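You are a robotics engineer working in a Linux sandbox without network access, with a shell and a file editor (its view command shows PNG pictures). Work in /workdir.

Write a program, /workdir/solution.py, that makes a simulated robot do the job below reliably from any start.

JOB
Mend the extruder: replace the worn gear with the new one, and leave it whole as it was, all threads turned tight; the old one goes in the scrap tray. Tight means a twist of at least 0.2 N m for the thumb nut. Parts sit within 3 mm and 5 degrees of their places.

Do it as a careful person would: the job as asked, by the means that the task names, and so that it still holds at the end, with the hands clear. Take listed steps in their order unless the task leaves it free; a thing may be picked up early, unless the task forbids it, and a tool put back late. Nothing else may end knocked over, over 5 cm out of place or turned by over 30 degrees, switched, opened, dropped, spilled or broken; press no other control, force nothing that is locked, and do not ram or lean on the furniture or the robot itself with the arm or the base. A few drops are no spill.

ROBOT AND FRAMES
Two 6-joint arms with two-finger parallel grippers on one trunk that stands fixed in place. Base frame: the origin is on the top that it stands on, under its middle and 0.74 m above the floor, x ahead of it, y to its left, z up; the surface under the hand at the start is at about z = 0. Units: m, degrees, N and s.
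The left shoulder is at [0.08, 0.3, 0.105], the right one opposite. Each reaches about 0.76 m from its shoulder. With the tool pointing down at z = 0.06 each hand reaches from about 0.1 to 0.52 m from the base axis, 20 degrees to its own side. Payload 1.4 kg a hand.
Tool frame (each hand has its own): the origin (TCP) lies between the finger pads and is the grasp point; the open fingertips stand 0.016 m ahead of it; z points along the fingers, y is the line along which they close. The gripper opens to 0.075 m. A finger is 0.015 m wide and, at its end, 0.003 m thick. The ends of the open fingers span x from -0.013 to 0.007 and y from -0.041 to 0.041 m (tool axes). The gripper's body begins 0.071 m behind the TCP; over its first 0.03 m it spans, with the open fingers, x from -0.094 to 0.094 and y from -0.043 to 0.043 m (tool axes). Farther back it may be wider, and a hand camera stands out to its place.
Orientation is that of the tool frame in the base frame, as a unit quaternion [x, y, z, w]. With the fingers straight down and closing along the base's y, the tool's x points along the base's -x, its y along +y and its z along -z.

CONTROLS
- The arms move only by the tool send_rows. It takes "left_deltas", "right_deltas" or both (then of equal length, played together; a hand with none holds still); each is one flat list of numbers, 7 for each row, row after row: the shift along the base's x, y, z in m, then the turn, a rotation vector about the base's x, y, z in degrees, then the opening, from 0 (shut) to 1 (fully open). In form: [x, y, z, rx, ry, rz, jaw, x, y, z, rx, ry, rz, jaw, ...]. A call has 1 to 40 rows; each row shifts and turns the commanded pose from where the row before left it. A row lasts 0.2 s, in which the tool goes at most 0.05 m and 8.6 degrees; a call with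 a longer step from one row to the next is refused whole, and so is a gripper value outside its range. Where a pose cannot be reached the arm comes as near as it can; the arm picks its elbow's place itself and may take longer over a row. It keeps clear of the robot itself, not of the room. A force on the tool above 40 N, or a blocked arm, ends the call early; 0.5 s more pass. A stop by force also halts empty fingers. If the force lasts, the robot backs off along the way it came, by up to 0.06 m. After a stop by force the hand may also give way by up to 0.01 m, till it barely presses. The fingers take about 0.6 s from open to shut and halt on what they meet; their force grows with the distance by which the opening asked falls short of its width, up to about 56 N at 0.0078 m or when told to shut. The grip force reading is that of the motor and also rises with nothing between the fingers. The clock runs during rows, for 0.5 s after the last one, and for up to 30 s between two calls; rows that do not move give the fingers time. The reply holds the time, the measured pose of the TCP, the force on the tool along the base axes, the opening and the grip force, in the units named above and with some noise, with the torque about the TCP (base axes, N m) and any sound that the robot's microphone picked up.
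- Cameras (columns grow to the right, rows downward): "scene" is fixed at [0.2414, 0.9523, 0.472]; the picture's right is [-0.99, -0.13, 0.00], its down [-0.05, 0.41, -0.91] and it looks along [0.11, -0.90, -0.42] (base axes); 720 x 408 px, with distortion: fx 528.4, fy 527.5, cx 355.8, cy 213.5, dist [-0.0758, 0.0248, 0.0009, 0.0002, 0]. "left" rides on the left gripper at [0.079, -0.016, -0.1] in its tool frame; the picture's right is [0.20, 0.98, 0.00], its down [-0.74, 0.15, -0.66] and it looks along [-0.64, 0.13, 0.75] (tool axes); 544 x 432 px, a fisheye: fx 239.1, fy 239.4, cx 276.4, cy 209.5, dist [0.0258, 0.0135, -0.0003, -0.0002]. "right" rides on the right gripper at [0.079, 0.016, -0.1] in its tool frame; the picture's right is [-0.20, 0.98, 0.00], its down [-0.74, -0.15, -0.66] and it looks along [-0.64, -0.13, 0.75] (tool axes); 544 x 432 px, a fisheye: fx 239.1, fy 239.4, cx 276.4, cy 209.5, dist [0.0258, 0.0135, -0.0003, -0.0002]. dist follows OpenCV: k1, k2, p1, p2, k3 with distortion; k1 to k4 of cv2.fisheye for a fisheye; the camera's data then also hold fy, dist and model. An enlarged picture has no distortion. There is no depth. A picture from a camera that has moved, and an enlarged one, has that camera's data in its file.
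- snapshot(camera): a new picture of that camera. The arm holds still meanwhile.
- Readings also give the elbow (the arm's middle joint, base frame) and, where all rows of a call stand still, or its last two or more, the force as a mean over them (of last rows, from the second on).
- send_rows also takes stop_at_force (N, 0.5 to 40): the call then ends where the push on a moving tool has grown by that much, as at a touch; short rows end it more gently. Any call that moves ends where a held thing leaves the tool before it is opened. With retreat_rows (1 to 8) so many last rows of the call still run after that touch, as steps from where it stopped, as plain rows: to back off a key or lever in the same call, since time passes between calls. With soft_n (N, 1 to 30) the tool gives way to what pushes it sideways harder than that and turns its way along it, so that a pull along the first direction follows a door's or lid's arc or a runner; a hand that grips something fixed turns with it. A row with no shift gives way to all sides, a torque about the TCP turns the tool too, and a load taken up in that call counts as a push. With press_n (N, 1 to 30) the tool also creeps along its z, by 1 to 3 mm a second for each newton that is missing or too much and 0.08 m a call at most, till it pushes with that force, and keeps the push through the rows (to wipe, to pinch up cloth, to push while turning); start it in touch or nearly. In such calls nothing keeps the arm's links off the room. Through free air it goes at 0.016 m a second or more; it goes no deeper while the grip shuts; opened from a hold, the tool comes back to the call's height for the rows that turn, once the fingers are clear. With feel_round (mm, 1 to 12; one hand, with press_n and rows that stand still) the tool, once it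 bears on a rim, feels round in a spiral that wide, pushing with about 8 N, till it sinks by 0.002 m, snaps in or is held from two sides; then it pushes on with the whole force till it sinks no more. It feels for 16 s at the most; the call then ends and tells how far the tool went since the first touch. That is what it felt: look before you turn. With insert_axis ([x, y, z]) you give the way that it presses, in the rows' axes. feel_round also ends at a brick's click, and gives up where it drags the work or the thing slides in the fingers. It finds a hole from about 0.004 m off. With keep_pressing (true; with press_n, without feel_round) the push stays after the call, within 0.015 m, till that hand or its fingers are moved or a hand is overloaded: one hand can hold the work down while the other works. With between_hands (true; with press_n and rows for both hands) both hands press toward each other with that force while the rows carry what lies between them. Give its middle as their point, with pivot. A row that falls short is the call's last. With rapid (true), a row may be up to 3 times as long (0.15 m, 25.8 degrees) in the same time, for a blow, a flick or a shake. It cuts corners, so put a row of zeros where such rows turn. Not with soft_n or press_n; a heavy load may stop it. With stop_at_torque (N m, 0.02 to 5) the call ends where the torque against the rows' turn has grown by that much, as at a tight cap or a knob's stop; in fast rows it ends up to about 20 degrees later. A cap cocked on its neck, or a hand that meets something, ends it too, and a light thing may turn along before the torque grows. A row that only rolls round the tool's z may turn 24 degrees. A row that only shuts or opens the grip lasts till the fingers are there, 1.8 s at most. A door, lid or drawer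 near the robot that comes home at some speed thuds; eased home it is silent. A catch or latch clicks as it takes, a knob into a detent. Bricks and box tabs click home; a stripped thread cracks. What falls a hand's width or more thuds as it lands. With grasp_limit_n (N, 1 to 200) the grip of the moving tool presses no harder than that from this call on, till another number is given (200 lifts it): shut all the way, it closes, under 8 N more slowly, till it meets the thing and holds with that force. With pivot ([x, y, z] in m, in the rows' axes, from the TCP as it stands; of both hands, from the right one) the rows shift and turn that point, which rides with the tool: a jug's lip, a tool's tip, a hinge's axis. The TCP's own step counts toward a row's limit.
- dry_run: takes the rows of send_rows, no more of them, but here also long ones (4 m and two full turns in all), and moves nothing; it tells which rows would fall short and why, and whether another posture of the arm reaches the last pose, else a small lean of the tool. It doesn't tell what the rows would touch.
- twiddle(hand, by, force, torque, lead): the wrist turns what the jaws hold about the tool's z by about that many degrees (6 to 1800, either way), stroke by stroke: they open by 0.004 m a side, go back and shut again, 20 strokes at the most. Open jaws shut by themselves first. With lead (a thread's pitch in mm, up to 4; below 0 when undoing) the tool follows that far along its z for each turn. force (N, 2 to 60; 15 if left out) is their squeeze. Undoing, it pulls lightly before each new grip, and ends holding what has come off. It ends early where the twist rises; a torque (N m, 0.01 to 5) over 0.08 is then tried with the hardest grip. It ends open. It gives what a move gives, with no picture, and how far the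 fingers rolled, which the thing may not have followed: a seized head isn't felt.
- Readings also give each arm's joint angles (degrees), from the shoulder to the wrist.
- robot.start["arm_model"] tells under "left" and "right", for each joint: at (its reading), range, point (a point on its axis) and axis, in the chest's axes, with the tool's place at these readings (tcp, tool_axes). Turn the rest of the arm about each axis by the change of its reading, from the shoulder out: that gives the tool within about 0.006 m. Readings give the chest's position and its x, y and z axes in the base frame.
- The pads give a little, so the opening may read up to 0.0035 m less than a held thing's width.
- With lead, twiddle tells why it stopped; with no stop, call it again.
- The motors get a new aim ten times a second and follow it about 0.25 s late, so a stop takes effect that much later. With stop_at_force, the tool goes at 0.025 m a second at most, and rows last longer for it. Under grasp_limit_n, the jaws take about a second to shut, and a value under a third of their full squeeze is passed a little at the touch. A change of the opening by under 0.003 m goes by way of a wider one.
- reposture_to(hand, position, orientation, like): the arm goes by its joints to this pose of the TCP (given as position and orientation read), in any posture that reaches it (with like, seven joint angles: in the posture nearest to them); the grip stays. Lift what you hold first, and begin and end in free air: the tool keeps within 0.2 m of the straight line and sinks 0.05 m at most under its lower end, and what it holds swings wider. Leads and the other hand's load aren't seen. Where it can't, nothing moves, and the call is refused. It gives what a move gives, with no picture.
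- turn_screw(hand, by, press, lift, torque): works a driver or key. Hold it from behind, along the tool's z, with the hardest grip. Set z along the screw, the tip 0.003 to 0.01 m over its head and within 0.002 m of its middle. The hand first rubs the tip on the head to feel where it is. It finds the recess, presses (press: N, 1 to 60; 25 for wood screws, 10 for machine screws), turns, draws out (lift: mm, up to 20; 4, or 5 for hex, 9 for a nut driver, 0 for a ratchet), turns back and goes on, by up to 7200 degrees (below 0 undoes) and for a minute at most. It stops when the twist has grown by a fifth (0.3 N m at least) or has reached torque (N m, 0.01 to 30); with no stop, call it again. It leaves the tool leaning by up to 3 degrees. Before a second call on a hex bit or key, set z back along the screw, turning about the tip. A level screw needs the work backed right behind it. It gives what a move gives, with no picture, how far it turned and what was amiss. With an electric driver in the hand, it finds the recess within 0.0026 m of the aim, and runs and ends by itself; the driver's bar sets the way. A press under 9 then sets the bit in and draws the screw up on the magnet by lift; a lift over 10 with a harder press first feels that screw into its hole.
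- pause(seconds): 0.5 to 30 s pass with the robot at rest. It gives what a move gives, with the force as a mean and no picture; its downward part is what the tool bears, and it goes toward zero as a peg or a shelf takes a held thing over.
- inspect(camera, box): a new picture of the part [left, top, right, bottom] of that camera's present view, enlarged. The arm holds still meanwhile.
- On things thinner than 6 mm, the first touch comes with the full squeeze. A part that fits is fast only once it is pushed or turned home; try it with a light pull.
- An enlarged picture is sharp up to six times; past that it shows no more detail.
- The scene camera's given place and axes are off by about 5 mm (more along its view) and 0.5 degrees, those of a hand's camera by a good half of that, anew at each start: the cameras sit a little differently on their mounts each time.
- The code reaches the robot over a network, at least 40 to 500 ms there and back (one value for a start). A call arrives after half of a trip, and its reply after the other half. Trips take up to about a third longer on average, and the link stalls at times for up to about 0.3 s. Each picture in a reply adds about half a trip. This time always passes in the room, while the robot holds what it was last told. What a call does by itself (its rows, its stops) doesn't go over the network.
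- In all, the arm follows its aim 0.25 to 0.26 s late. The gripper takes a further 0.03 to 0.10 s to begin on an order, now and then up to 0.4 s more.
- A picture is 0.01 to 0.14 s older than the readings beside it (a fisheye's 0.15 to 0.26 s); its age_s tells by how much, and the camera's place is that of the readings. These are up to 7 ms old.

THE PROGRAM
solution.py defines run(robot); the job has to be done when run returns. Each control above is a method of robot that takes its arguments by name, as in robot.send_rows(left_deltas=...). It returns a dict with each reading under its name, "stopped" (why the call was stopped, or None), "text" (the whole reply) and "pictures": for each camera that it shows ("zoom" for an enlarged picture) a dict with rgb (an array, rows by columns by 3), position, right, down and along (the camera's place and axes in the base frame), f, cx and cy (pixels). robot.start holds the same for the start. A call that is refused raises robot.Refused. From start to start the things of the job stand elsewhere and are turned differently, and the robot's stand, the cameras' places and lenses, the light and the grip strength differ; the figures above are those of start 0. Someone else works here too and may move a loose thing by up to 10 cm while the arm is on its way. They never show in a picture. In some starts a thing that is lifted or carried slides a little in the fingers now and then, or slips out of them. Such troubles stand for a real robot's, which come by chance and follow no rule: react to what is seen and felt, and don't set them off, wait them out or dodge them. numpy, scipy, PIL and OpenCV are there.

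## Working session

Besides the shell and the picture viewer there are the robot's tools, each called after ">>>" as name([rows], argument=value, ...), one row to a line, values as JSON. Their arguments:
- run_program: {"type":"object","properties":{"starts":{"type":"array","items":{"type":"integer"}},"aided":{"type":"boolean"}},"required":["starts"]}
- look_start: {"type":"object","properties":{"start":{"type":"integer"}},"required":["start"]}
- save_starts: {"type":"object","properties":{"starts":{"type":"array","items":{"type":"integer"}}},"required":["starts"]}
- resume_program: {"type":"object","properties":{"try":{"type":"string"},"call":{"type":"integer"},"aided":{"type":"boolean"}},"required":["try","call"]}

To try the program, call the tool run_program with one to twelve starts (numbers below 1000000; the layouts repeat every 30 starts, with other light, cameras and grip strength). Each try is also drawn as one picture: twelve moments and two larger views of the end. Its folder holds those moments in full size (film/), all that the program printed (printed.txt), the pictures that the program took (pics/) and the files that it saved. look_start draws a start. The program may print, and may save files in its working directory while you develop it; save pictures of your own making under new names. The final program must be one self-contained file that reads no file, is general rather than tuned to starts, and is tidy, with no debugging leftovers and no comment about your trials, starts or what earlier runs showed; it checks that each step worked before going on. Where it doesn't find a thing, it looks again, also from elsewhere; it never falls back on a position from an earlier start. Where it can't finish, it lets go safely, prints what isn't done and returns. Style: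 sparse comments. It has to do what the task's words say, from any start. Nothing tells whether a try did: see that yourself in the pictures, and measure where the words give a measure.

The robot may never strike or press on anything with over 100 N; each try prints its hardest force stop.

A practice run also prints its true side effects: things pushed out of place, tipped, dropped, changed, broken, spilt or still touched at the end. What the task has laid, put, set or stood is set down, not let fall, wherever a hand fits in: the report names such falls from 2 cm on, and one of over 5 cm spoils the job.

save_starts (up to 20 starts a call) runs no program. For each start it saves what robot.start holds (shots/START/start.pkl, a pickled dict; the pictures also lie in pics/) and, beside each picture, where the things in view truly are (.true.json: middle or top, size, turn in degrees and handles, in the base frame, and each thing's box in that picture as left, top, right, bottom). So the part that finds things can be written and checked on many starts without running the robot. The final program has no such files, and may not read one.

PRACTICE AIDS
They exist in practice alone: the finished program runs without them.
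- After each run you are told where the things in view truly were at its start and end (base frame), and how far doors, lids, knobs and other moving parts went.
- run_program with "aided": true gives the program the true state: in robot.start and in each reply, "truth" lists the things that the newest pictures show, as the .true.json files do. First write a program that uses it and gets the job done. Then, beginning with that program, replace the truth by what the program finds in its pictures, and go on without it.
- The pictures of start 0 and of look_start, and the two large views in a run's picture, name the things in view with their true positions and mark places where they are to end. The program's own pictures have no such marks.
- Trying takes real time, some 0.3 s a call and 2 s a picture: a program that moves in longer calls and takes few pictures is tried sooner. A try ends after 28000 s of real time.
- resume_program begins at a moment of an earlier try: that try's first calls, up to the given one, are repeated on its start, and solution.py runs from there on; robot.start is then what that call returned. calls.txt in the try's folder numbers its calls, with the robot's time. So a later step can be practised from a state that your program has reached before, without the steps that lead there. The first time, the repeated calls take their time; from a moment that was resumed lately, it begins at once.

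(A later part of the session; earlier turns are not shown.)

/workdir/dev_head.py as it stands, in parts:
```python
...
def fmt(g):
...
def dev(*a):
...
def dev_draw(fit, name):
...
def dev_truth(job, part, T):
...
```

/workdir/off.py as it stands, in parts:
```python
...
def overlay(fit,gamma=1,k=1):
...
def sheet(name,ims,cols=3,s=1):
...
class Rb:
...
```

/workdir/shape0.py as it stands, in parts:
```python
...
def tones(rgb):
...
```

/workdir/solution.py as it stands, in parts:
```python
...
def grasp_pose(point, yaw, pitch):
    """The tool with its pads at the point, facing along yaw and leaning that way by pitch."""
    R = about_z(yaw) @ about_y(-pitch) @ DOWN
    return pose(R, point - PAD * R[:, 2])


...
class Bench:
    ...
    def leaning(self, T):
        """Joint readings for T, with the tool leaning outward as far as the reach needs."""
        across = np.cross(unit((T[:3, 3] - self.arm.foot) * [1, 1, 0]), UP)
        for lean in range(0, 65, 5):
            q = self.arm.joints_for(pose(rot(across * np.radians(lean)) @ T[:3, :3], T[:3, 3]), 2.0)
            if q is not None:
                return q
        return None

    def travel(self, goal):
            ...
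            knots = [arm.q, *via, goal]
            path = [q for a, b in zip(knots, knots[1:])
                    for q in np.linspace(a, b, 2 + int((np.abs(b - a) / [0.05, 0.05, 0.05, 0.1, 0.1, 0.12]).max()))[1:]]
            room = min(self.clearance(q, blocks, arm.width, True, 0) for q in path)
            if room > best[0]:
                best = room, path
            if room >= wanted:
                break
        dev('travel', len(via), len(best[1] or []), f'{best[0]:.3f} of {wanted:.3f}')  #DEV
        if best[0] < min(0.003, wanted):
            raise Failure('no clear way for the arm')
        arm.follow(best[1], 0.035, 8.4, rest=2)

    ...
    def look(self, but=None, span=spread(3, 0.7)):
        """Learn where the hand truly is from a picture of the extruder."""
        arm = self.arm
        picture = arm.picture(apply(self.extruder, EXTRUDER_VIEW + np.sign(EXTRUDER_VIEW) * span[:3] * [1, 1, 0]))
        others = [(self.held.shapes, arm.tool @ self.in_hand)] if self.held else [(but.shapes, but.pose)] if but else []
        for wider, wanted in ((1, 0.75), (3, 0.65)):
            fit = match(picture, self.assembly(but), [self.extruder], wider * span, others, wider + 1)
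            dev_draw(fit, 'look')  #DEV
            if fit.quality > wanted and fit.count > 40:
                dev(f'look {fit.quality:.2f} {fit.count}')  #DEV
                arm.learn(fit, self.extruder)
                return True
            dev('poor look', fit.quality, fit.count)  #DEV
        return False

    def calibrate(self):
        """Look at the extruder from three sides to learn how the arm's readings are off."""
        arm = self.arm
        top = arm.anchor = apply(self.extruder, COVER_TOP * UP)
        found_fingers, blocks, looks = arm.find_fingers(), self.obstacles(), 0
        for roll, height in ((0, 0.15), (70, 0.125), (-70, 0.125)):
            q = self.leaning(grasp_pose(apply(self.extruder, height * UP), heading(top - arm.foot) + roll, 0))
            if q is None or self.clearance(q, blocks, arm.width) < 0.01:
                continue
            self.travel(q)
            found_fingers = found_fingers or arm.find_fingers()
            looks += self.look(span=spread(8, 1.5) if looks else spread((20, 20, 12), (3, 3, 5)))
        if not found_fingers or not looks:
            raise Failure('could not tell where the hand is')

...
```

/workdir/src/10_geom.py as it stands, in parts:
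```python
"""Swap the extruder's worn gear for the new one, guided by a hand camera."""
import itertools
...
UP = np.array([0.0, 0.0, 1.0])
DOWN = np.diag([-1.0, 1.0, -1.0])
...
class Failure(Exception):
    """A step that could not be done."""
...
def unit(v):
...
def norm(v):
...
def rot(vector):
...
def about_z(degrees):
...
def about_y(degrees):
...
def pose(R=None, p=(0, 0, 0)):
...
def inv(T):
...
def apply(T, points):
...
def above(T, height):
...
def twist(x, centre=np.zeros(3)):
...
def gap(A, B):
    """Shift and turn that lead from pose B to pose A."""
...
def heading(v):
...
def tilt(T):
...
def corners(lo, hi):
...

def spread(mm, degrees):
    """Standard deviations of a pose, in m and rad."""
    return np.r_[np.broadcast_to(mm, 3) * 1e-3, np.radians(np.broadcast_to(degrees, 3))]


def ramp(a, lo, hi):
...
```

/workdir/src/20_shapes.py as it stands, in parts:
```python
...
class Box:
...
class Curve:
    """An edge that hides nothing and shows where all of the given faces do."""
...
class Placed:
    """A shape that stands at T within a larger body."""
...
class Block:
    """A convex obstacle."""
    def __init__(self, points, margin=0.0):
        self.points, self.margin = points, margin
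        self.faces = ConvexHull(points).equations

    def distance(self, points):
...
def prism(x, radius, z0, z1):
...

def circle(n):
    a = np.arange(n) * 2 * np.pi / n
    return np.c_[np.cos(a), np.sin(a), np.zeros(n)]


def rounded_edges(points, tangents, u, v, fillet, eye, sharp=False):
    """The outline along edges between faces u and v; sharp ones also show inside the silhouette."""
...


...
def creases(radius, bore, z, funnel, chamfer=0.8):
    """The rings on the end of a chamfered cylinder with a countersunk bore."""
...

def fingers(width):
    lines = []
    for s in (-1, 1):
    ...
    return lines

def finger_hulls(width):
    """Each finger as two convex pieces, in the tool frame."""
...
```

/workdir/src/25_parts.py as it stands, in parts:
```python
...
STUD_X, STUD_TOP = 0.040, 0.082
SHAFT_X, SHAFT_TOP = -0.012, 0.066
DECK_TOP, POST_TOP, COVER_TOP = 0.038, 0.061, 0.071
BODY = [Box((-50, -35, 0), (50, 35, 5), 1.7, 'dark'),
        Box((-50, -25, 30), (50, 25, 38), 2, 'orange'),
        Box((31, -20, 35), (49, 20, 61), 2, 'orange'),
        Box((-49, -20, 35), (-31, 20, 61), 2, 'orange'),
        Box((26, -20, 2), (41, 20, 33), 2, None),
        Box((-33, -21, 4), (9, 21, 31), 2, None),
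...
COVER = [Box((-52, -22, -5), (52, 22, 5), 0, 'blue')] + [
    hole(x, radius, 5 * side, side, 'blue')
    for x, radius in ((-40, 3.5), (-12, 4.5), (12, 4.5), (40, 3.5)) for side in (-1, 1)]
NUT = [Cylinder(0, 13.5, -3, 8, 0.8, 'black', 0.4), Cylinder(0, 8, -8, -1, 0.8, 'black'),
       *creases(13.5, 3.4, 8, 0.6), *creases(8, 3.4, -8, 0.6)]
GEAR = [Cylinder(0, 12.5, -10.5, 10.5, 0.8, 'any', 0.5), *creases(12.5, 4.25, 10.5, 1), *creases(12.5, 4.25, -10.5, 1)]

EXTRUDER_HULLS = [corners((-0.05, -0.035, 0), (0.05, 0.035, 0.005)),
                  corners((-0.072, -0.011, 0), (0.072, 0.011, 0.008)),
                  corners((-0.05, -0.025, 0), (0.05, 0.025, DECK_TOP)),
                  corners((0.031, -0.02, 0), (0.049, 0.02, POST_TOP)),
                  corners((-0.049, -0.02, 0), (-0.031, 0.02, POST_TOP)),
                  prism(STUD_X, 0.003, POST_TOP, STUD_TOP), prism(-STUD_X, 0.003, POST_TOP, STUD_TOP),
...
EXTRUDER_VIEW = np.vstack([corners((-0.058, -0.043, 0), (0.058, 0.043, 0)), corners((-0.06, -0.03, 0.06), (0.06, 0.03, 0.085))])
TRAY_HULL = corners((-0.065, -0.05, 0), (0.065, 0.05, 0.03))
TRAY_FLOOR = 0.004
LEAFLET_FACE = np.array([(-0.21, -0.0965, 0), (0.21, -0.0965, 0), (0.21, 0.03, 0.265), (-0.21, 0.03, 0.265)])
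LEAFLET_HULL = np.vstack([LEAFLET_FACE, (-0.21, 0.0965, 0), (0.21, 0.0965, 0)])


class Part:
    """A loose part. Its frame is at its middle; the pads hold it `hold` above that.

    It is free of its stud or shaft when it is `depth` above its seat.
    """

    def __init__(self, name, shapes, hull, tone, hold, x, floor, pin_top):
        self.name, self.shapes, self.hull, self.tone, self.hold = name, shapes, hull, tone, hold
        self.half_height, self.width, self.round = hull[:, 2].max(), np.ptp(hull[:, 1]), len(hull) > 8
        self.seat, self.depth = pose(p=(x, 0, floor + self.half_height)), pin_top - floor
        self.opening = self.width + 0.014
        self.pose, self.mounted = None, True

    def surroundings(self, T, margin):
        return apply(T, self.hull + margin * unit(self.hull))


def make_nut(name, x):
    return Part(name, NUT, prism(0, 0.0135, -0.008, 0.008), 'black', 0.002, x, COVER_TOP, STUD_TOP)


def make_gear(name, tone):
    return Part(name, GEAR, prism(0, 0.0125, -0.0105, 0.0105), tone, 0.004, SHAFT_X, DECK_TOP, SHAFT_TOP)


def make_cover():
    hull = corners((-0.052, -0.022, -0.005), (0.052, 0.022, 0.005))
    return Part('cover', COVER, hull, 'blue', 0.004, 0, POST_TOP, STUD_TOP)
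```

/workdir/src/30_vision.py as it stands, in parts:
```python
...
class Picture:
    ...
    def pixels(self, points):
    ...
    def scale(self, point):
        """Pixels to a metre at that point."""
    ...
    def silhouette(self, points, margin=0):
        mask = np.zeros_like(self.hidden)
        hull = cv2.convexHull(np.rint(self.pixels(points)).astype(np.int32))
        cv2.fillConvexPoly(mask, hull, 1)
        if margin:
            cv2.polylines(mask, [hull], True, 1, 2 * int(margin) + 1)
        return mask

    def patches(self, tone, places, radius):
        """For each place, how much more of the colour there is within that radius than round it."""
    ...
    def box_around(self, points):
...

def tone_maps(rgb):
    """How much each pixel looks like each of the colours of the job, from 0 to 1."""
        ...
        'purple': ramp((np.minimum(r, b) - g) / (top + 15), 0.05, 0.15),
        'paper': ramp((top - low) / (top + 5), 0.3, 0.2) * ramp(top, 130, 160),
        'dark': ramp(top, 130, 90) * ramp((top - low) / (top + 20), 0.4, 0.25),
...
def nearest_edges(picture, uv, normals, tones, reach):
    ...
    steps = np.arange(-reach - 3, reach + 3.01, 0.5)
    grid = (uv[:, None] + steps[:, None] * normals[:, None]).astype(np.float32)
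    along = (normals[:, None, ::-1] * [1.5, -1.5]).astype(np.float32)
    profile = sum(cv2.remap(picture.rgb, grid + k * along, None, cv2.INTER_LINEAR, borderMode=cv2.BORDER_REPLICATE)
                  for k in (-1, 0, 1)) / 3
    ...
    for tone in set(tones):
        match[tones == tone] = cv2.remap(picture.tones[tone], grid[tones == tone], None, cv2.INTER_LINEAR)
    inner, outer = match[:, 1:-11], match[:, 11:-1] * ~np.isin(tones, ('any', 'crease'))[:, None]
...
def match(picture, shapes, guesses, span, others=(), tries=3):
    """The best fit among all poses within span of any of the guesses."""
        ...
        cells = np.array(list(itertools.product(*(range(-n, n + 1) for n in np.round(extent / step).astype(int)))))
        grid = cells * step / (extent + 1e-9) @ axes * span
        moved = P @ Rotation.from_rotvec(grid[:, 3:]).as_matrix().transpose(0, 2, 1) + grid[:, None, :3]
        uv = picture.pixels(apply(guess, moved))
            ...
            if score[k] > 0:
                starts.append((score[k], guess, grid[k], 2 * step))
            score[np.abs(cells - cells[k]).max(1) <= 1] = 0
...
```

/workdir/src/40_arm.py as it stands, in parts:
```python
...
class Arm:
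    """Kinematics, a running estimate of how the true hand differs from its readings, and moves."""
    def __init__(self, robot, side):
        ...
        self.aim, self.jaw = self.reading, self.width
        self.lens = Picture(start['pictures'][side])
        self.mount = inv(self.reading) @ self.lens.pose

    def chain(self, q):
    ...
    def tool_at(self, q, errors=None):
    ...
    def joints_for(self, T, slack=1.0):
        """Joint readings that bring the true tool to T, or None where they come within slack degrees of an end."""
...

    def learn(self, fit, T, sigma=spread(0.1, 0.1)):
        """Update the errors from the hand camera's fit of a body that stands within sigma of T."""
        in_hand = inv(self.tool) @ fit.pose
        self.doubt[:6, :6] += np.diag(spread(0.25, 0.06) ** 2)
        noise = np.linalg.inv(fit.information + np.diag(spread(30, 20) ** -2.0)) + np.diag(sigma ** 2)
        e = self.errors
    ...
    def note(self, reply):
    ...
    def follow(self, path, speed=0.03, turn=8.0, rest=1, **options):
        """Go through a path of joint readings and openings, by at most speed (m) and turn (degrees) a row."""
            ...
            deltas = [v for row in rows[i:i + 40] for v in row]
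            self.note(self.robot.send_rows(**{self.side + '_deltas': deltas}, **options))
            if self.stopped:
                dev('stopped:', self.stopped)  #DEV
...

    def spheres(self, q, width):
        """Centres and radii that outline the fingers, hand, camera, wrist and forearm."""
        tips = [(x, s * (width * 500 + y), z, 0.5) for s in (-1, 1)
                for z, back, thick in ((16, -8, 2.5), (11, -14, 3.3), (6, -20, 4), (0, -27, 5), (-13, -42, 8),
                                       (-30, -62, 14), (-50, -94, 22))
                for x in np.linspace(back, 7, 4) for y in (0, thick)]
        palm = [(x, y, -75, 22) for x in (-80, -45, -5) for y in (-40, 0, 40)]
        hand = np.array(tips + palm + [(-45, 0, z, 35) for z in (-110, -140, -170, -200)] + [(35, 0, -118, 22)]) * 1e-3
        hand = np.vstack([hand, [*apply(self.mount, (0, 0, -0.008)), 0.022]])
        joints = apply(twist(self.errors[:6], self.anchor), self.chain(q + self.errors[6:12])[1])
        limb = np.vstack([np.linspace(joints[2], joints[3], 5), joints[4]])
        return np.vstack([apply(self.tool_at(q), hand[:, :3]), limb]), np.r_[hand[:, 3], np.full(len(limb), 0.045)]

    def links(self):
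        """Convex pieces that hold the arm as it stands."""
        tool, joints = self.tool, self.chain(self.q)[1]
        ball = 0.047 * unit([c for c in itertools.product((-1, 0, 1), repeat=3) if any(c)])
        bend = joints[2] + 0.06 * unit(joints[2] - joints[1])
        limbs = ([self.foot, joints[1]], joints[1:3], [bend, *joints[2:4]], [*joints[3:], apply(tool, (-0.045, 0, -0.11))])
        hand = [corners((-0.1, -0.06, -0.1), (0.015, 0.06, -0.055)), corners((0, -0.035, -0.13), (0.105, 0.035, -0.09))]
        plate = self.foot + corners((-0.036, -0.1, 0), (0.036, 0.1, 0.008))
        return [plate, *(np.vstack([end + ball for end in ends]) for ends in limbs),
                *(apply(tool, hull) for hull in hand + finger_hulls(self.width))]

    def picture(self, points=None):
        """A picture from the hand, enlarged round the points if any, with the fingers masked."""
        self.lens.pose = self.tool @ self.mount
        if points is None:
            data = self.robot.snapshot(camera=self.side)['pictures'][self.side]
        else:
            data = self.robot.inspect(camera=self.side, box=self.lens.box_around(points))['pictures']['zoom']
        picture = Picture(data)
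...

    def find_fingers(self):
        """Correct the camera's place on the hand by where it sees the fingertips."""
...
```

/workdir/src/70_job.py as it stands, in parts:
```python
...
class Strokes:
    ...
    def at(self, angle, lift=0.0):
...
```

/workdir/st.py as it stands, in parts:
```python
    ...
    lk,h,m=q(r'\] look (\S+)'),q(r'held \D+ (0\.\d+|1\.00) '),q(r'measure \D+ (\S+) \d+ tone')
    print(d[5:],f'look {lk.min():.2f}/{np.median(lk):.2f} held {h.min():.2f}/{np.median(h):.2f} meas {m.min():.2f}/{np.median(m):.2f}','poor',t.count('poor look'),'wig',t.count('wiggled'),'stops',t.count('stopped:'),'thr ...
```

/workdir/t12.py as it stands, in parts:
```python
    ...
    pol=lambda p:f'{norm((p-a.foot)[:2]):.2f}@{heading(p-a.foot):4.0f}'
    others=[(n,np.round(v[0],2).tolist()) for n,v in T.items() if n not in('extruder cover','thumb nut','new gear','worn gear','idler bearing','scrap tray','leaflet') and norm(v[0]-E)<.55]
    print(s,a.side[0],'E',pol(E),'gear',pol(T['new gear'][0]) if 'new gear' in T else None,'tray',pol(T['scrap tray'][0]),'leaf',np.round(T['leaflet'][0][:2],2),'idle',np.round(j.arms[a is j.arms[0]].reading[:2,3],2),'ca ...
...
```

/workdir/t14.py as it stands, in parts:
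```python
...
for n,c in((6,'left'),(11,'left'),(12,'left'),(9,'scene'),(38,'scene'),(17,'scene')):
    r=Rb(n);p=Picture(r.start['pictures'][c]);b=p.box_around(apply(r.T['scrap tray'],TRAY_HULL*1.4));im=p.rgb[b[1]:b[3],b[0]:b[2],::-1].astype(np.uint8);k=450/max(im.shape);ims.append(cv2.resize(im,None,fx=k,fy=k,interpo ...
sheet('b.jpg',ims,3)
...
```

View /workdir/v/a.jpg

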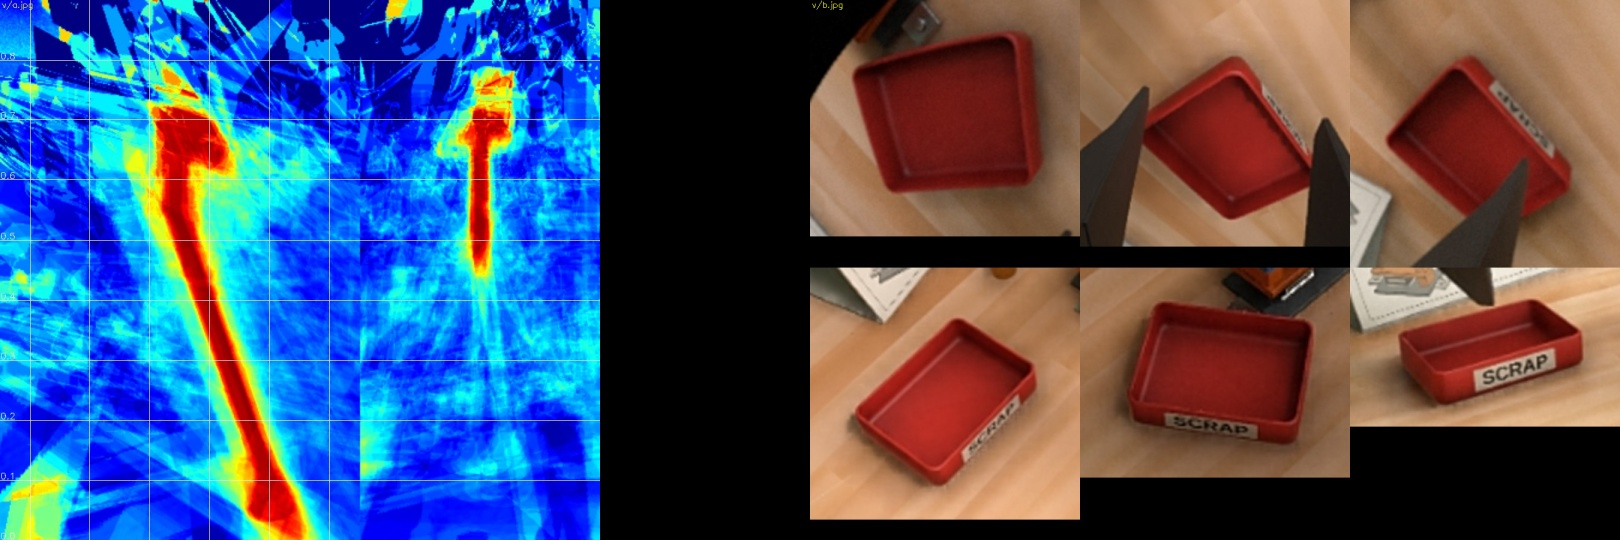

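```bash
cd /workdir && cp -r src src_012 && python3 - <<'E'
def sub(p,*pairs):
    s=open(p).read()
    for a,b in zip(pairs[::2],pairs[1::2]):
        assert s.count(a)==1,(p,a,s.count(a)); s=s.replace(a,b)
    open(p,'w').write(s)
def cut(p,a,b,new):
    s=open(p).read();i=s.index(a);j=s.index(b,i) if b else len(s);open(p,'w').write(s[:i]+new+s[j:])
open('ed.py','w').write('''def sub(p,*pairs):
    s=open(p).read()
    for a,b in zip(pairs[::2],pairs[1::2]):
        assert s.count(a)==1,(p,a,s.count(a)); s=s.replace(a,b)
    open(p,'w').write(s)
def cut(p,a,b,new):
    s=open(p).read();i=s.index(a);j=s.index(b,i) if b else len(s);open(p,'w').write(s[:i]+new+s[j:])
''')
sub('src/10_geom.py','def spread(mm','''def grid(xs, ys):
    return np.array(list(itertools.product(xs, ys, [0.0])))


def spread(mm''')
sub('src/20_shapes.py','''        self.points, self.margin = points, margin
        self.faces = ConvexHull(points).equations
''','''        self.faces, self.margin = ConvexHull(points).equations, margin
''','''def circle(n):''','''def capsule(ends, radius):
    ball = radius * unit([c for c in itertools.product((-1, 0, 1), repeat=3) if any(c)])
    return np.vstack([end + ball for end in ends])


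def circle(n):''','''def rounded_edges(''','''def first_hit(bodies, eye, points):
    """The share of the way from the eye to each point that is free of the bodies, given as (shapes, pose)."""
    free = np.ones(len(points))
    for shapes, T in bodies:
        origin = apply(inv(T), eye)
        rays = apply(inv(T), points) - origin
        for shape in shapes:
            enter, leave = shape.span(origin, rays)
            free = np.where((enter < leave) & (leave > 0), np.minimum(free, enter), free)
    return free


def rounded_edges(''','''def fingers(width):''','''def tub(x, y, height, corner, tone):
    centres = np.clip(np.hypot(x, y) * circle(160), (corner - x, corner - y, 0), (x - corner, y - corner, 0))
    out = unit(np.hypot(x, y) * circle(160) - centres)
    rims = [Curve(centres + corner * out + z * UP, np.cross(UP, out), out, [s * out], tone) for z, s in ((0, 1), (height, -1))]
    return rims + [Placed(Box((a - 3, 3 - b, 0), (a - 1, b - 3, height), 0, None), pose(about_z(yaw + half)))
                   for a, b, yaw in ((x, y, 0), (y, x, 90)) for half in (0, 180)]


def fingers(width):''')
cut('src/25_parts.py','TRAY_HULL =',None,'''TRAY_HULL = corners((-0.065, -0.05, 0), (0.065, 0.05, 0.03))
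TRAY_FLOOR = 0.004
ROUND_THE_TRAY = [1.0 * TRAY_HULL + (0.127 * i, 0.097 * j, 0) for i in (-1, 0, 1) for j in (-1, 0, 1) if i or j]
LEAFLET_HULL = np.array([(x, y, z) for x in (-0.211, 0.211) for y, z in ((-0.096, 0), (0.059, 0.266), (0.097, 0))])
TRUNK_HULLS = [prism(0, 0.05, 0, 0.1), capsule([(0, 0, 0.08), (-0.16, 0, 0.55)], 0.028),
               prism(-0.16, 0.03, 0.53, 0.65), corners((-0.2, -0.07, 0.62), (-0.07, 0.07, 0.72))]


class Thing:
    """Something that is known by its outline and by a patch of colour, of this radius at this height in its frame."""

    def __init__(self, name, shapes, hull, tone, radius, height=0.0):
        self.name, self.shapes, self.hull = name, shapes, hull
        self.tone, self.radius, self.patch = tone, radius, height * UP
        self.round, self.base = isinstance(shapes[0], Cylinder), -hull[:, 2].min()
        self.pose, self.mounted = None, False

    def surroundings(self, T, margin):
        return apply(T, self.hull + margin * unit(self.hull))

    def resting(self, R, place):
        return pose(R, place - (self.hull @ R.T)[:, 2].min() * UP)

    def stances(self, yaw, fallen):
        """Orientations to try in a search, and by how many degrees each may be off."""
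        if not self.round:
            return [about_z(yaw + a) for a in range(-84, 85, 14)], (30, 30, 8) if fallen else (2, 2, 8)
        if not fallen:
            return [np.eye(3)], (3, 3, 0)
        return [about_z(a) @ about_y(b) for b in range(0, 181, 45) for a in range(0, 360, 45 if b % 180 else 360)], (24, 24, 0)


class Part(Thing):
    """A part of the extruder. Its frame is at its middle; the pads hold it `hold` above that.

    It is free of its stud or shaft when it is `depth` above its seat.
    """

    def __init__(self, name, shapes, hull, tone, radius, hold, x, floor, pin_top):
        super().__init__(name, shapes, hull, tone, radius)
        self.hold, self.width, self.opening = hold, np.ptp(hull[:, 1]), np.ptp(hull[:, 1]) + 0.014
        self.seat, self.depth = pose(p=(x, 0, floor + self.base)), pin_top - floor

    def rise(self, T):
        """How far the tool has to go up from T to lift the part clear."""
        return max(self.depth + 0.01, 0.062 - T[2, 3])


def make_nut(name, x):
    return Part(name, NUT, prism(0, 0.0135, -0.008, 0.008), 'black', 0.011, 0.002, x, COVER_TOP, STUD_TOP)


def make_gear(name, tone):
    return Part(name, GEAR, prism(0, 0.0125, -0.0105, 0.0105), tone, 0.012, 0.004, SHAFT_X, DECK_TOP, SHAFT_TOP)


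def make_cover():
    hull = corners((-0.052, -0.022, -0.005), (0.052, 0.022, 0.005))
    return Part('cover', COVER, hull, 'blue', 0.03, 0.004, 0, POST_TOP, STUD_TOP)


''')
sub('src/25_parts.py','''creases(12.5, 4.25, -10.5, 1)]
''','''creases(12.5, 4.25, -10.5, 1)]
TRAY = tub(65, 50, 30, 8, 'red')
LEAFLET = [Placed(Box((-211, 0, 4), (211, 1, 306), 0, 'paper'), pose(rot([-np.pi / 6, 0, 0]), (0, -0.0945, 0)))]
''','1.0 * TRAY_HULL','TRAY_HULL')
sub('src/30_vision.py','''        mask = np.zeros_like(self.hidden)
        hull = cv2.convexHull(np.rint(self.pixels(points)).astype(np.int32))
        cv2.fillConvexPoly(mask, hull, 1)
        if margin:
            cv2.polylines(mask, [hull], True, 1, 2 * int(margin) + 1)
        return mask
''','''        mask, points = np.zeros_like(self.hidden), points[apply(inv(self.pose), points)[:, 2] > 0.01]
        if len(points):
            hull = cv2.convexHull(np.rint(self.pixels(points)).astype(np.int32))
            cv2.fillConvexPoly(mask, hull, 1)
            cv2.polylines(mask, [hull], True, 1, 2 * int(margin) + 1)
        return mask

    def share(self, tone, points):
        inside = self.silhouette(points) > self.hidden
        return self.tones[tone][inside].sum() / (inside.sum() + 1)
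''',"        'paper':","        'wood': ramp(warm, 0.12, 0.22) * ramp(warm, 0.76, 0.62),\n        'paper':",
"        grid = cells * step","        moves = cells * step","Rotation.from_rotvec(grid[:, 3:]).as_matrix().transpose(0, 2, 1) + grid[:, None, :3]","Rotation.from_rotvec(moves[:, 3:]).as_matrix().transpose(0, 2, 1) + moves[:, None, :3]","guess, grid[k],","guess, moves[k],",
"    grid = (uv[:, None]","    lines = (uv[:, None]","picture.rgb, grid + k","picture.rgb, lines + k","grid[tones == tone]","lines[tones == tone]",
'''def tone_maps(rgb):''','''class Camera:
    def __init__(self, robot, name):
        self.robot, self.name, self.lens = robot, name, Picture(robot.start['pictures'][name])

    def picture(self, T, points=None):
        """A picture from the camera standing at T, enlarged round the points if any."""
        self.lens.pose = T
        if points is None:
            picture = Picture(self.robot.snapshot(camera=self.name)['pictures'][self.name])
        else:
            picture = Picture(self.robot.inspect(camera=self.name, box=self.lens.box_around(points))['pictures']['zoom'])
        picture.pose = T
        if picture.model == 'fisheye':
            cv2.circle(picture.hidden, (picture.size // 2).tolist(), int(picture.size[0]) // 2 + 88, 1, 200)
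        return picture


def tone_maps(rgb):''')
cut('src/40_arm.py','    def spheres(','    def find_fingers','''    def spheres(self, q, width):
        """Centres and radii that outline the fingers, hand, camera, wrist and forearm."""
        tips = [(x, s * (width * 500 + y), z, 0.5)
                for z, back, thick in ((16, -8, 2.5), (11, -14, 3.3), (6, -20, 4), (0, -27, 5), (-13, -42, 8),
                                       (-30, -62, 14), (-50, -94, 22))
                for x in (back, (2 * back + 7) / 3, (back + 14) / 3, 7) for y in (0, thick) for s in (-1, 1)]
        palm = [(x, y, -75, 22) for x in (-80, -45, -5) for y in (-40, 0, 40)]
        hand = np.array(tips + palm + [(-45, 0, z, 35) for z in (-110, -140, -170, -200)] + [(35, 0, -118, 22)]) * 1e-3
        hand = np.vstack([hand, [*apply(self.mount, (0, 0, -0.008)), 0.022]])
        joints = apply(twist(self.errors[:6], self.anchor), self.chain(q + self.errors[6:12])[1])
        limb = np.vstack([np.linspace(joints[2], joints[3], 5), joints[4]])
        return np.vstack([apply(self.tool_at(q), hand[:, :3]), limb]), np.r_[hand[:, 3], np.full(len(limb), 0.045)]

    def links(self):
        """Convex pieces that hold the arm as it stands, from its foot plate out."""
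        tool, joints = self.tool, self.chain(self.q)[1]
        bend = joints[2] + 0.06 * unit(joints[2] - joints[1])
        limbs = [self.foot, joints[1]], joints[1:3], [bend, *joints[2:4]], [*joints[3:], apply(tool, (-0.045, 0, -0.11))]
        hand = [corners((-0.1, -0.06, -0.1), (0.015, 0.06, -0.055)), corners((0, -0.035, -0.13), (0.105, 0.035, -0.09))]
        return [self.foot + corners((-0.036, -0.1, 0), (0.036, 0.1, 0.008)), *(capsule(ends, 0.047) for ends in limbs),
                *(apply(tool, hull) for hull in hand + finger_hulls(self.width))]

    def picture(self, points=None):
        """A picture from the hand, with the fingers masked."""
        tool = self.tool
        picture = self.camera.picture(tool @ self.mount, points)
        for hull in finger_hulls(self.width):
            picture.hidden |= picture.silhouette(apply(tool, hull), 2 + 0.0007 * picture.scale(tool[:3, 3]))
        return picture

''')
sub('src/40_arm.py','''        self.lens = Picture(start['pictures'][side])
        self.mount = inv(self.reading) @ self.lens.pose
''','''        self.camera = Camera(robot, side)
        self.mount = inv(self.reading) @ self.camera.lens.pose
''','''    def learn(self, fit, T, sigma=spread(0.1, 0.1)):
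        """Update the errors from the hand camera's fit of a body that stands within sigma of T."""''','''    def learn(self, fit, T):
        """Update the errors from the hand camera's fit of a body that stands at T."""''',
"np.linalg.inv(fit.information + np.diag(spread(30, 20) ** -2.0)) + np.diag(sigma ** 2)","np.linalg.inv(0.3 * fit.information + np.diag(spread(30, 20) ** -2.0)) + np.diag(spread(0.1, 0.1) ** 2)",
'''            self.note(self.robot.send_rows(**{self.side + '_deltas': deltas}, **options))
''','''            self.note(self.robot.send_rows(**{self.side + '_deltas': deltas}, **options))
''')
E
cat > src/60_bench.py <<'E'
# ---------------------------------------------------------------- getting about

ALL_ROUND = range(0, 360, 15)
FINGERTIP_SPHERES = 64


def grasp_pose(point, yaw, pitch):
    """The tool with its pads at the point, facing along yaw and leaning that way by pitch."""
    R = about_z(yaw) @ about_y(-pitch) @ DOWN
    return pose(R, point - (0.009 + 0.0045 * abs(np.sin(np.radians(2 * pitch)))) * R[:, 2])


class Bench:
    """Where everything is, and how the working arm moves among it."""

    def __init__(self, robot):
        self.arms = [Arm(robot, side) for side in ('left', 'right')]
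        self.nuts = [make_nut('first thumb nut', STUD_X), make_nut('second thumb nut', -STUD_X)]
        self.cover, self.worn, self.new = make_cover(), make_gear('worn gear', 'purple'), make_gear('new gear', 'brass')
        self.tray = Thing('scrap tray', TRAY, TRAY_HULL, 'red', 0.045, 0.015)
        self.leaflet = Thing('leaflet', LEAFLET, LEAFLET_HULL, 'paper', 0.13, 0.13)
        self.things = [*self.nuts, self.cover, self.worn, self.new, self.tray, self.leaflet]
        self.arm, self.extruder, self.held, self.in_hand = self.arms[0], None, None, None

    def known(self, but=None):
        return [t for t in self.things if t.pose is not None and t is not self.held and t is not but]

    def in_tray(self, point):
        return self.tray.pose is not None and (np.abs(apply(inv(self.tray.pose), point)) < (0.06, 0.045, 0.03)).all()

    def obstacles(self, but=None, at=None):
        """What the hand has to keep off when it works at that pose."""
        hulls = TRUNK_HULLS + [hull for arm in self.arms for hull in arm.links()[:2 if arm is self.arm else None]]
        blocks = [Block(hull, 0.012) for hull in hulls]
        if self.extruder is not None:
            blocks += [Block(apply(self.extruder, hull)) for hull in EXTRUDER_HULLS]
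        for thing in self.known(but):
            hollow = thing is self.tray and at is not None and self.in_tray(at[:3, 3])
            margin = {self.tray: 0.002, self.leaflet: 0.01}.get(thing, 0.0)
            blocks += [Block(apply(thing.pose, hull), margin) for hull in (ROUND_THE_TRAY if hollow else [thing.hull])]
        return blocks

    def clearance(self, q, blocks, width, travelling=False):
        centres, radii = self.arm.spheres(q, width)
        if travelling and self.held:
            load = apply(self.arm.tool_at(q) @ self.in_hand, self.held.hull)
            load = np.vstack([load, *((load + np.roll(load, k, 0)) / 2 for k in (2, 4))])
            centres, radii = np.vstack([centres, load]), np.r_[radii, np.zeros(len(load))]
        heights = (centres[:, 2] - radii)[0 if travelling else FINGERTIP_SPHERES:]
        return min(heights.min(), *((block.distance(centres) - radii).min() for block in blocks))

    def leaning(self, T):
        """Joint readings for T, with the tool leaning outward as far as the reach needs."""
        across = np.cross(unit((T[:3, 3] - self.arm.foot) * [1, 1, 0]), UP)
        for lean in range(0, 65, 5):
            q = self.arm.joints_for(pose(rot(across * np.radians(lean)) @ T[:3, :3], T[:3, 3]), 1.5)
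            if q is not None:
                return q
        return None

    def way_to(self, T):
        """A path of joint readings through free air to T, as low as can be; None where there is none."""
        arm, blocks = self.arm, self.obstacles()
        ends = start, goal = arm.q, self.leaning(T)
        if goal is None or self.clearance(goal, blocks, arm.width, True) < 0:
            return None
        wanted = min(0.02, *(self.clearance(q, blocks, arm.width, True) - 0.001 for q in ends))

        def raised(q, height, reach=1.0):
            T = arm.tool_at(q)
            T[:2, 3] = arm.foot[:2] + reach * (T[:2, 3] - arm.foot[:2])
            return self.leaning(above(T, max(0, height - T[2, 3])))

        def routes():
            if wanted > 0:
                yield []
            for height in (0.08, 0.11, 0.135, 0.17):
                if wanted > 0 or height > arm.tool[2, 3] + 0.02:
                    yield [raised(q, height) for q in ends]
            for height, reach in ((0.15, 0.75), (0.15, 1.25), (0.15, 0.55), (0.22, 1), (0.22, 0.6)):
                yield [raised(start, height), *(raised(q, height, reach) for q in ends), raised(goal, height)]

        best = min(0.003, wanted - 0.001), None
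        for via in routes():
            if any(q is None for q in via):
                continue
            knots = [start, *via, goal]
            path = [q for a, b in zip(knots, knots[1:])
                    for q in np.linspace(a, b, 2 + int((np.abs(b - a) / [0.05, 0.05, 0.05, 0.1, 0.1, 0.12]).max()))[1:]]
            room = min(self.clearance(q, blocks, arm.width, True) for q in path)
            if room > best[0]:
                best = room, path
            if room >= wanted:
                break
        dev('way', len(via), len(best[1] or []), f'{best[0]:.3f} of {wanted:.3f}')  #DEV
        return best[1]

    def go(self, T):
        path = self.way_to(T)
        return path is not None and self.arm.follow(path, 0.035, 8.4, rest=2)

    def travel(self, T):
        if not self.go(T):
            raise Failure('there is no clear way for the arm')

    def back_off(self):
        path = [self.leaning(above(self.arm.tool, height)) for height in (0.01, 0.02, 0.03, 0.04)]
        if self.arm.tool[2, 3] < 0.12:
            self.arm.follow([q for q in path if q is not None], 0.01)

    def ease(self, T, part, blocks):
        """How comfortably the hand reaches T and lifts the part from there; minus infinity where it does not."""
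        room, slack = 0.012, 10
        for height in (0, part.rise(T)):
            q = self.arm.joints_for(above(T, height), 1.5) if T[2, 2] < -0.6 and room > 0.001 else None
            if q is None:
                return -np.inf
            room, slack = min(room, self.clearance(q, blocks, part.opening)), min(slack, self.arm.slack(q))
        outward = -T[:2, 0] @ unit((T[:3, 3] - self.arm.foot)[:2])
        return room / 0.012 + slack / 10 + 0.1 * outward if room > 0.001 else -np.inf


# ---------------------------------------------------------------- looking

class Lookout(Bench):
    """Finds things. An eye is a function that takes a picture, enlarged round the points that it is given."""

    def __init__(self, robot):
        super().__init__(robot)
        self.camera = Camera(robot, 'scene')
        self.camera_pose = self.camera.lens.pose

    def overview(self, points=None):
        picture = self.camera.picture(self.camera_pose, points)
        for hull in TRUNK_HULLS + [hull for arm in self.arms for hull in arm.links()]:
            picture.hidden |= picture.silhouette(hull)
        return picture

    def assembly(self, but=None):
        return BODY + [Placed(s, inv(self.extruder) @ t.pose) for t in self.known(but) if t.mounted for s in t.shapes]

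    def scenery(self, but=None, extruder=True):
        """The bodies that may hide something."""
        bodies = [(t.shapes, t.pose) for t in self.known(but) if not t.mounted]
        if self.held and self.held is not but:
            bodies.append((self.held.shapes, self.arm.tool @ self.in_hand))
        return bodies + [(self.assembly(but), self.extruder)] if extruder and self.extruder is not None else bodies

    def in_sight(self, thing, tool):
        """The share of a thing that the hand camera sees with the tool at that pose."""
        points = apply(thing.pose, 0.6 * thing.hull)
        return (first_hit(self.scenery(thing), (tool @ self.arm.mount)[:3, 3], points) == 1).mean()

    def sightings(self, picture, thing):
        """The places where the picture shows a patch like the thing's, the likeliest first."""
        step, scenery = thing.radius / 3, self.scenery(thing)
        places = grid(np.arange(-0.1, 0.9, step), np.arange(-0.8, 0.8, step))
        if self.extruder is not None and isinstance(thing, Part):
            near = np.linalg.norm(places - self.extruder[:3, 3], axis=1) < 0.08
            places[near, 2] = 10 - 10 * first_hit(scenery[-1:], apply(self.extruder, 10 * UP), places[near])
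        lift = thing.patch + thing.base * UP
        score = picture.patches(thing.tone, places + lift, thing.radius)
        places, score = places[score > 0.08], score[score > 0.08]
        score *= first_hit(scenery, picture.pose[:3, 3], places + lift) == 1
        centre, within = ((0.3, 0, 0), 0.5) if thing.pose is None else (thing.pose[:3, 3] * [1, 1, 0], 0.2)
        score /= 1 + (np.linalg.norm(places - centre, axis=1) / within) ** 2
        uv = picture.pixels(places + lift)
        while score.max(initial=0) > 0.06:
            i = score.argmax()
            dev('sighting', thing.name, np.round(places[i], 3).tolist(), f'{score[i]:.2f}')  #DEV
            yield places[i]
            score[np.linalg.norm(uv - uv[i], axis=1) < 1.5 * thing.radius * picture.scale(places[i] + lift)] = 0

    def examine(self, eye, thing, guesses, span):
        """The best fit of the thing near any of the guesses in an enlarged picture; its quality is 0 where it cannot be right."""
        picture = eye(np.vstack([thing.surroundings(T, span[0] + 0.004) for T in guesses]))
        fit = match(picture, thing.shapes, guesses, span, self.scenery(thing))
        hull = apply(fit.pose, thing.hull)
        dev_draw(fit, thing.name.split()[-1])  #DEV
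        dev('examine', thing.name, f'{fit.quality:.2f} {fit.count} tone {picture.share(thing.tone, hull):.2f} tilt {tilt(fit.pose):.0f}', np.round(fit.pose[:3, 3] * 1000, 1).tolist())  #DEV
        if fit.count < 40 or picture.share(thing.tone, hull) < 0.1:
            fit.quality = 0.0
        return fit

    def recognise(self, eye, thing, place, fallen):
        yaw = heading(place) - 90 if thing.pose is None else heading(thing.pose[:, 0])
        stances, turn = thing.stances(yaw, fallen)
        size = 1000 * thing.radius
        span = spread((size, size, size if fallen else 6), turn)
        if eye != self.overview and self.extruder is None:
            span += spread(20, (4, 4, 0))
        return self.examine(eye, thing, [thing.resting(R, place) for R in stances], span)

    def spot(self, eye, thing, fallen=False, wanted=0.7):
        """Look for a thing with one eye; tell whether it was found."""
        for place in itertools.islice(self.sightings(eye(), thing), 3):
            fit = self.recognise(eye, thing, place, fallen)
            if fit.quality > wanted:
                thing.pose = fit.pose
                return True
        return False

    def eyes(self, near):
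        """Eyes to search with, the arm moving on between them: round a point, then over the whole bench."""
        arm = self.arm
        yield from (arm.picture, self.overview)
        facing, reach = heading(near - arm.foot), norm((near - arm.foot)[:2])
        close = [(facing, reach + out, roll) for out, roll in ((0, 0), (0, 100), (0, -100), (0.14, 0), (-0.1, 0))]
        for yaw, distance, roll in close + [(yaw, r, 0) for r in (0.25, 0.42) for yaw in (-80, -40, 0, 40, 80)]:
            if self.go(grasp_pose(arm.foot + about_z(yaw) @ (np.clip(distance, 0.2, 0.5), 0, 0.135), yaw + roll, 0)):
                yield from (arm.picture, self.overview)

    def find(self, thing, near, fallen=False):
        if not any(self.spot(eye, thing, fallen or k > 5, 0.7 if k < 8 else 0.6) for k, eye in enumerate(self.eyes(near))):
            raise Failure(f'the {thing.name} is nowhere to be seen')

    def measure(self, thing):
        """Take a close look at a thing; tell whether it is about where it was thought to be."""
        fit = self.examine(self.arm.picture, thing, [thing.pose], spread((12, 12, 8), (4, 4, 0 if thing.round else 6)))
        dev('measure', fmt(gap(fit.pose, thing.pose)))  #DEV
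        if fit.quality > 0.6:
            thing.pose = fit.pose
            dev_truth(self, thing, thing.pose)  #DEV
        return fit.quality > 0.6

    def look(self, span=spread(3, 0.7)):
        """Learn where the hand truly is from a picture of the extruder; tell how many edges agreed."""
        picture = self.arm.picture(apply(self.extruder, EXTRUDER_VIEW + np.sign(EXTRUDER_VIEW) * span[:3] * [1, 1, 0]))
        for wider, wanted in ((1, 0.75), (3, 0.65)):
            fit = match(picture, self.assembly(), [self.extruder], wider * span, self.scenery(extruder=False), wider + 1)
            dev_draw(fit, 'look')  #DEV
            if fit.quality > wanted and fit.count > 40:
                dev(f'look {fit.quality:.2f} {fit.count}')  #DEV
                self.arm.learn(fit, self.extruder)
                return True
            dev('poor look', fit.quality, fit.count)  #DEV
        return False

    def over_extruder(self, height, roll=0):
        return grasp_pose(apply(self.extruder, height * UP), heading(self.extruder[:3, 3] - self.arm.foot) + roll, 0)

    def calibrate(self):
        """Look at the extruder from three sides to learn how the arm's readings are off."""
        arm = self.arm
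        arm.anchor = apply(self.extruder, COVER_TOP * UP)
        found_fingers, looks = arm.find_fingers(), 0
        for height, roll in ((0.15, 0), (0.125, 70), (0.125, -70), (0.14, 35), (0.14, -35)):
            if (looks < 3 or not found_fingers) and self.go(self.over_extruder(height, roll)):
                found_fingers = found_fingers or arm.find_fingers()
                looks += found_fingers and self.look(spread(8, 1.5) if looks else spread((25, 25, 14), (4, 4, 6)))
        if not looks:
            raise Failure('cannot tell where the hand is')

    def find_extruder(self):
        outside = [self.cover, *self.nuts]
        shapes = BODY + [Placed(s, part.seat) for part in outside for s in part.shapes]
        whole = Thing('extruder', shapes, corners((-0.052, -0.025, 0), (0.052, 0.025, 0.075)), 'blue', 0.03, 0.066)
        if self.spot(self.overview, whole, wanted=0.62):
            found_by = self.overview
        else:
            found_by = next((arm.picture for arm in self.arms if self.spot(arm.picture, whole)), None)
        if not found_by:
            self.arm = max(self.arms, key=self.elbow_room)
            self.find(whole, np.array([0.3, 0, 0]))
        self.extruder = pose(about_z(heading(whole.pose[:, 0])), whole.pose[:3, 3] * [1, 1, 0])
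        if found_by == self.overview:
            self.camera_pose = self.extruder @ inv(whole.pose) @ self.camera_pose
        for part in (*outside, self.worn):
            part.pose, part.mounted = self.extruder @ part.seat, True

    def elbow_room(self, arm):
        return 0 if self.leaflet.pose is None else -apply(inv(self.leaflet.pose), arm.tool[:3, 3])[1]

    def survey(self):
        any(self.spot(eye, self.leaflet, wanted=0.8) for eye in (self.overview, *(arm.picture for arm in self.arms)))
        self.find_extruder()
        self.arm = min(self.arms, key=lambda arm: norm(self.extruder[:3, 3] - arm.foot) - 0.1 * self.elbow_room(arm))
        self.calibrate()
        if self.leaflet.pose is None:
            any(self.spot(eye, self.leaflet) for eye in (self.overview, self.arm.picture))
        for thing in (self.tray, self.new):
            self.find(thing, self.extruder[:3, 3])


E
python3 - <<'E'
import pickle,glob,json
for f in sorted(glob.glob('/workdir/runs/*/pics/*zoom.json'))[:3]: print(f,{k:v for k,v in json.load(open(f)).items() if k not in('right','down','position')})
l=pickle.load(open('/workdir/runs/012_start2/log.pkl','rb'))
for n,k,o in [x for x in l if x[0]=='inspect'][:6]: print(k,{a:b for a,b in o['pictures']['zoom'].items() if a in('f','cx','cy','width','height')})
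E
python3 -c "
import cv2,glob,collections
print(collections.Counter(cv2.imread(f).shape for f in glob.glob('/workdir/runs/00[1-3]*/pics/*zoom.png')+glob.glob('/workdir/runs/012_start2/pics/*zoom.png')).most_common(6))"
```

```text
/workdir/runs/003_start13/pics/001_zoom.json {'along': [0.116, -0.9739, -0.1951], 'f': 1403.0, 'cx': 580.0, 'cy': 246.4, 'age_s': 0.046}
/workdir/runs/003_start13/pics/002_zoom.json {'along': [0.116, -0.9739, -0.1951], 'f': 2484.7, 'cx': 354.2, 'cy': -73.1, 'age_s': 0.032}
/workdir/runs/003_start13/pics/003_zoom.json {'along': [0.116, -0.9739, -0.1951], 'f': 4486.8, 'cx': 358.1, 'cy': -643.1, 'age_s': 0.042}
{'camera': 'left', 'box': [172, 142, 377, 236]} {'f': 582.9, 'cx': 277.4, 'cy': 327.0}
{'camera': 'left', 'box': [176, 33, 389, 196]} {'f': 470.6, 'cx': 253.8, 'cy': 512.1}
{'camera': 'left', 'box': [196, 45, 329, 228]} {'f': 592.5, 'cx': 315.8, 'cy': 496.4}
{'camera': 'left', 'box': [194, 35, 375, 233]} {'f': 526.2, 'cx': 246.7, 'cy': 489.0}
{'camera': 'left', 'box': [146, 0, 331, 208]} {'f': 419.8, 'cx': 378.0, 'cy': 546.5}
{'camera': 'left', 'box': [234, 146, 311, 229]} {'f': 1528.0, 'cx': 298.1, 'cy': 418.2}
[((544, 544, 3), 56), ((411, 720, 3), 6)]
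```

```bash
cd /workdir && python3 - <<'E'
exec(open('ed.py').read())
sub('off.py','''SHOTS=''','''    def snapshot(s,camera): return {'pictures':{camera:s.start['pictures'][camera]}}
    def inspect(s,camera,box):
        d=s.start['pictures'][camera];p=Picture(d);W,H=(720,411) if camera=='scene' else (544,544);s.zooms+=1
        r=p.rays([(x,y) for x in np.linspace(box[0],box[2],3) for y in np.linspace(box[1],box[3],3)])@p.pose[:3,:3];xy=np.clip(r[:,:2]/np.maximum(r[:,2:],.1),-3,3)
        lo,hi=xy.min(0),xy.max(0);f=min(W/(hi-lo)[0],H/(hi-lo)[1]);c=np.array([W,H])/2-f*(lo+hi)/2
        u,v=np.meshgrid(np.arange(W),np.arange(H));uv=p.pixels(apply(p.pose,np.dstack([(u-c[0])/f,(v-c[1])/f,np.ones(u.shape)])))
        rgb=cv2.remap(np.asarray(d['rgb']),uv.astype(np.float32),None,cv2.INTER_CUBIC)
        return {'pictures':{'zoom':dict(rgb=rgb,f=f,cx=c[0],cy=c[1],**{k:d[k] for k in('position','right','down','along')})}}
SHOTS=''')
E
cat > t13.py <<'E'
exec(open('off.py').read())
ims=[];log=[]
def dev_draw(f,n): 
    if n=='extruder' and hasattr(f,'debug'): ims.extend(overlay(f))
def dev(*a): log.append(a[2][:8] if a[0]=='examine' else 's'+a[3])
for n in SHOTS[int(sys.argv[1])::2]:
    r=Rb(n);j=Lookout(r);t=time.time();j.find=lambda *a:1/0;log.clear()
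    any(j.spot(eye, j.leaflet, wanted=0.8) for eye in (j.overview, *(arm.picture for arm in j.arms)))
    o='L '+' '.join(log)+' '+(fmt(gap(inv(r.T['leaflet'])@j.leaflet.pose,np.eye(4))) if j.leaflet.pose is not None else 'NONE');log.clear()
    try: j.find_extruder();e=r.T['extruder cover'];o+=' E '+' '.join(log)+f" {np.round((j.extruder-e)[:2,3]*1000)} {(heading(j.extruder[:,0])-heading(e[:,0])+90)%360-90:.1f}"
    except ZeroDivisionError: o+=' E '+' '.join(log)+' NONE'
    print(n,o,f'{time.time()-t:.1f}s',flush=True)
sheet(f'a{sys.argv[1]}.jpg',ims,5,.53)
E
python3 t13.py 0 > v/o0 2>&1 & python3 t13.py 1 > v/o1 2>&1; wait; cat v/o0 v/o1
```

```text
Still running in the background as job /tmp/bash_jobs.1000/789b3f96921d (pid 3174).
```

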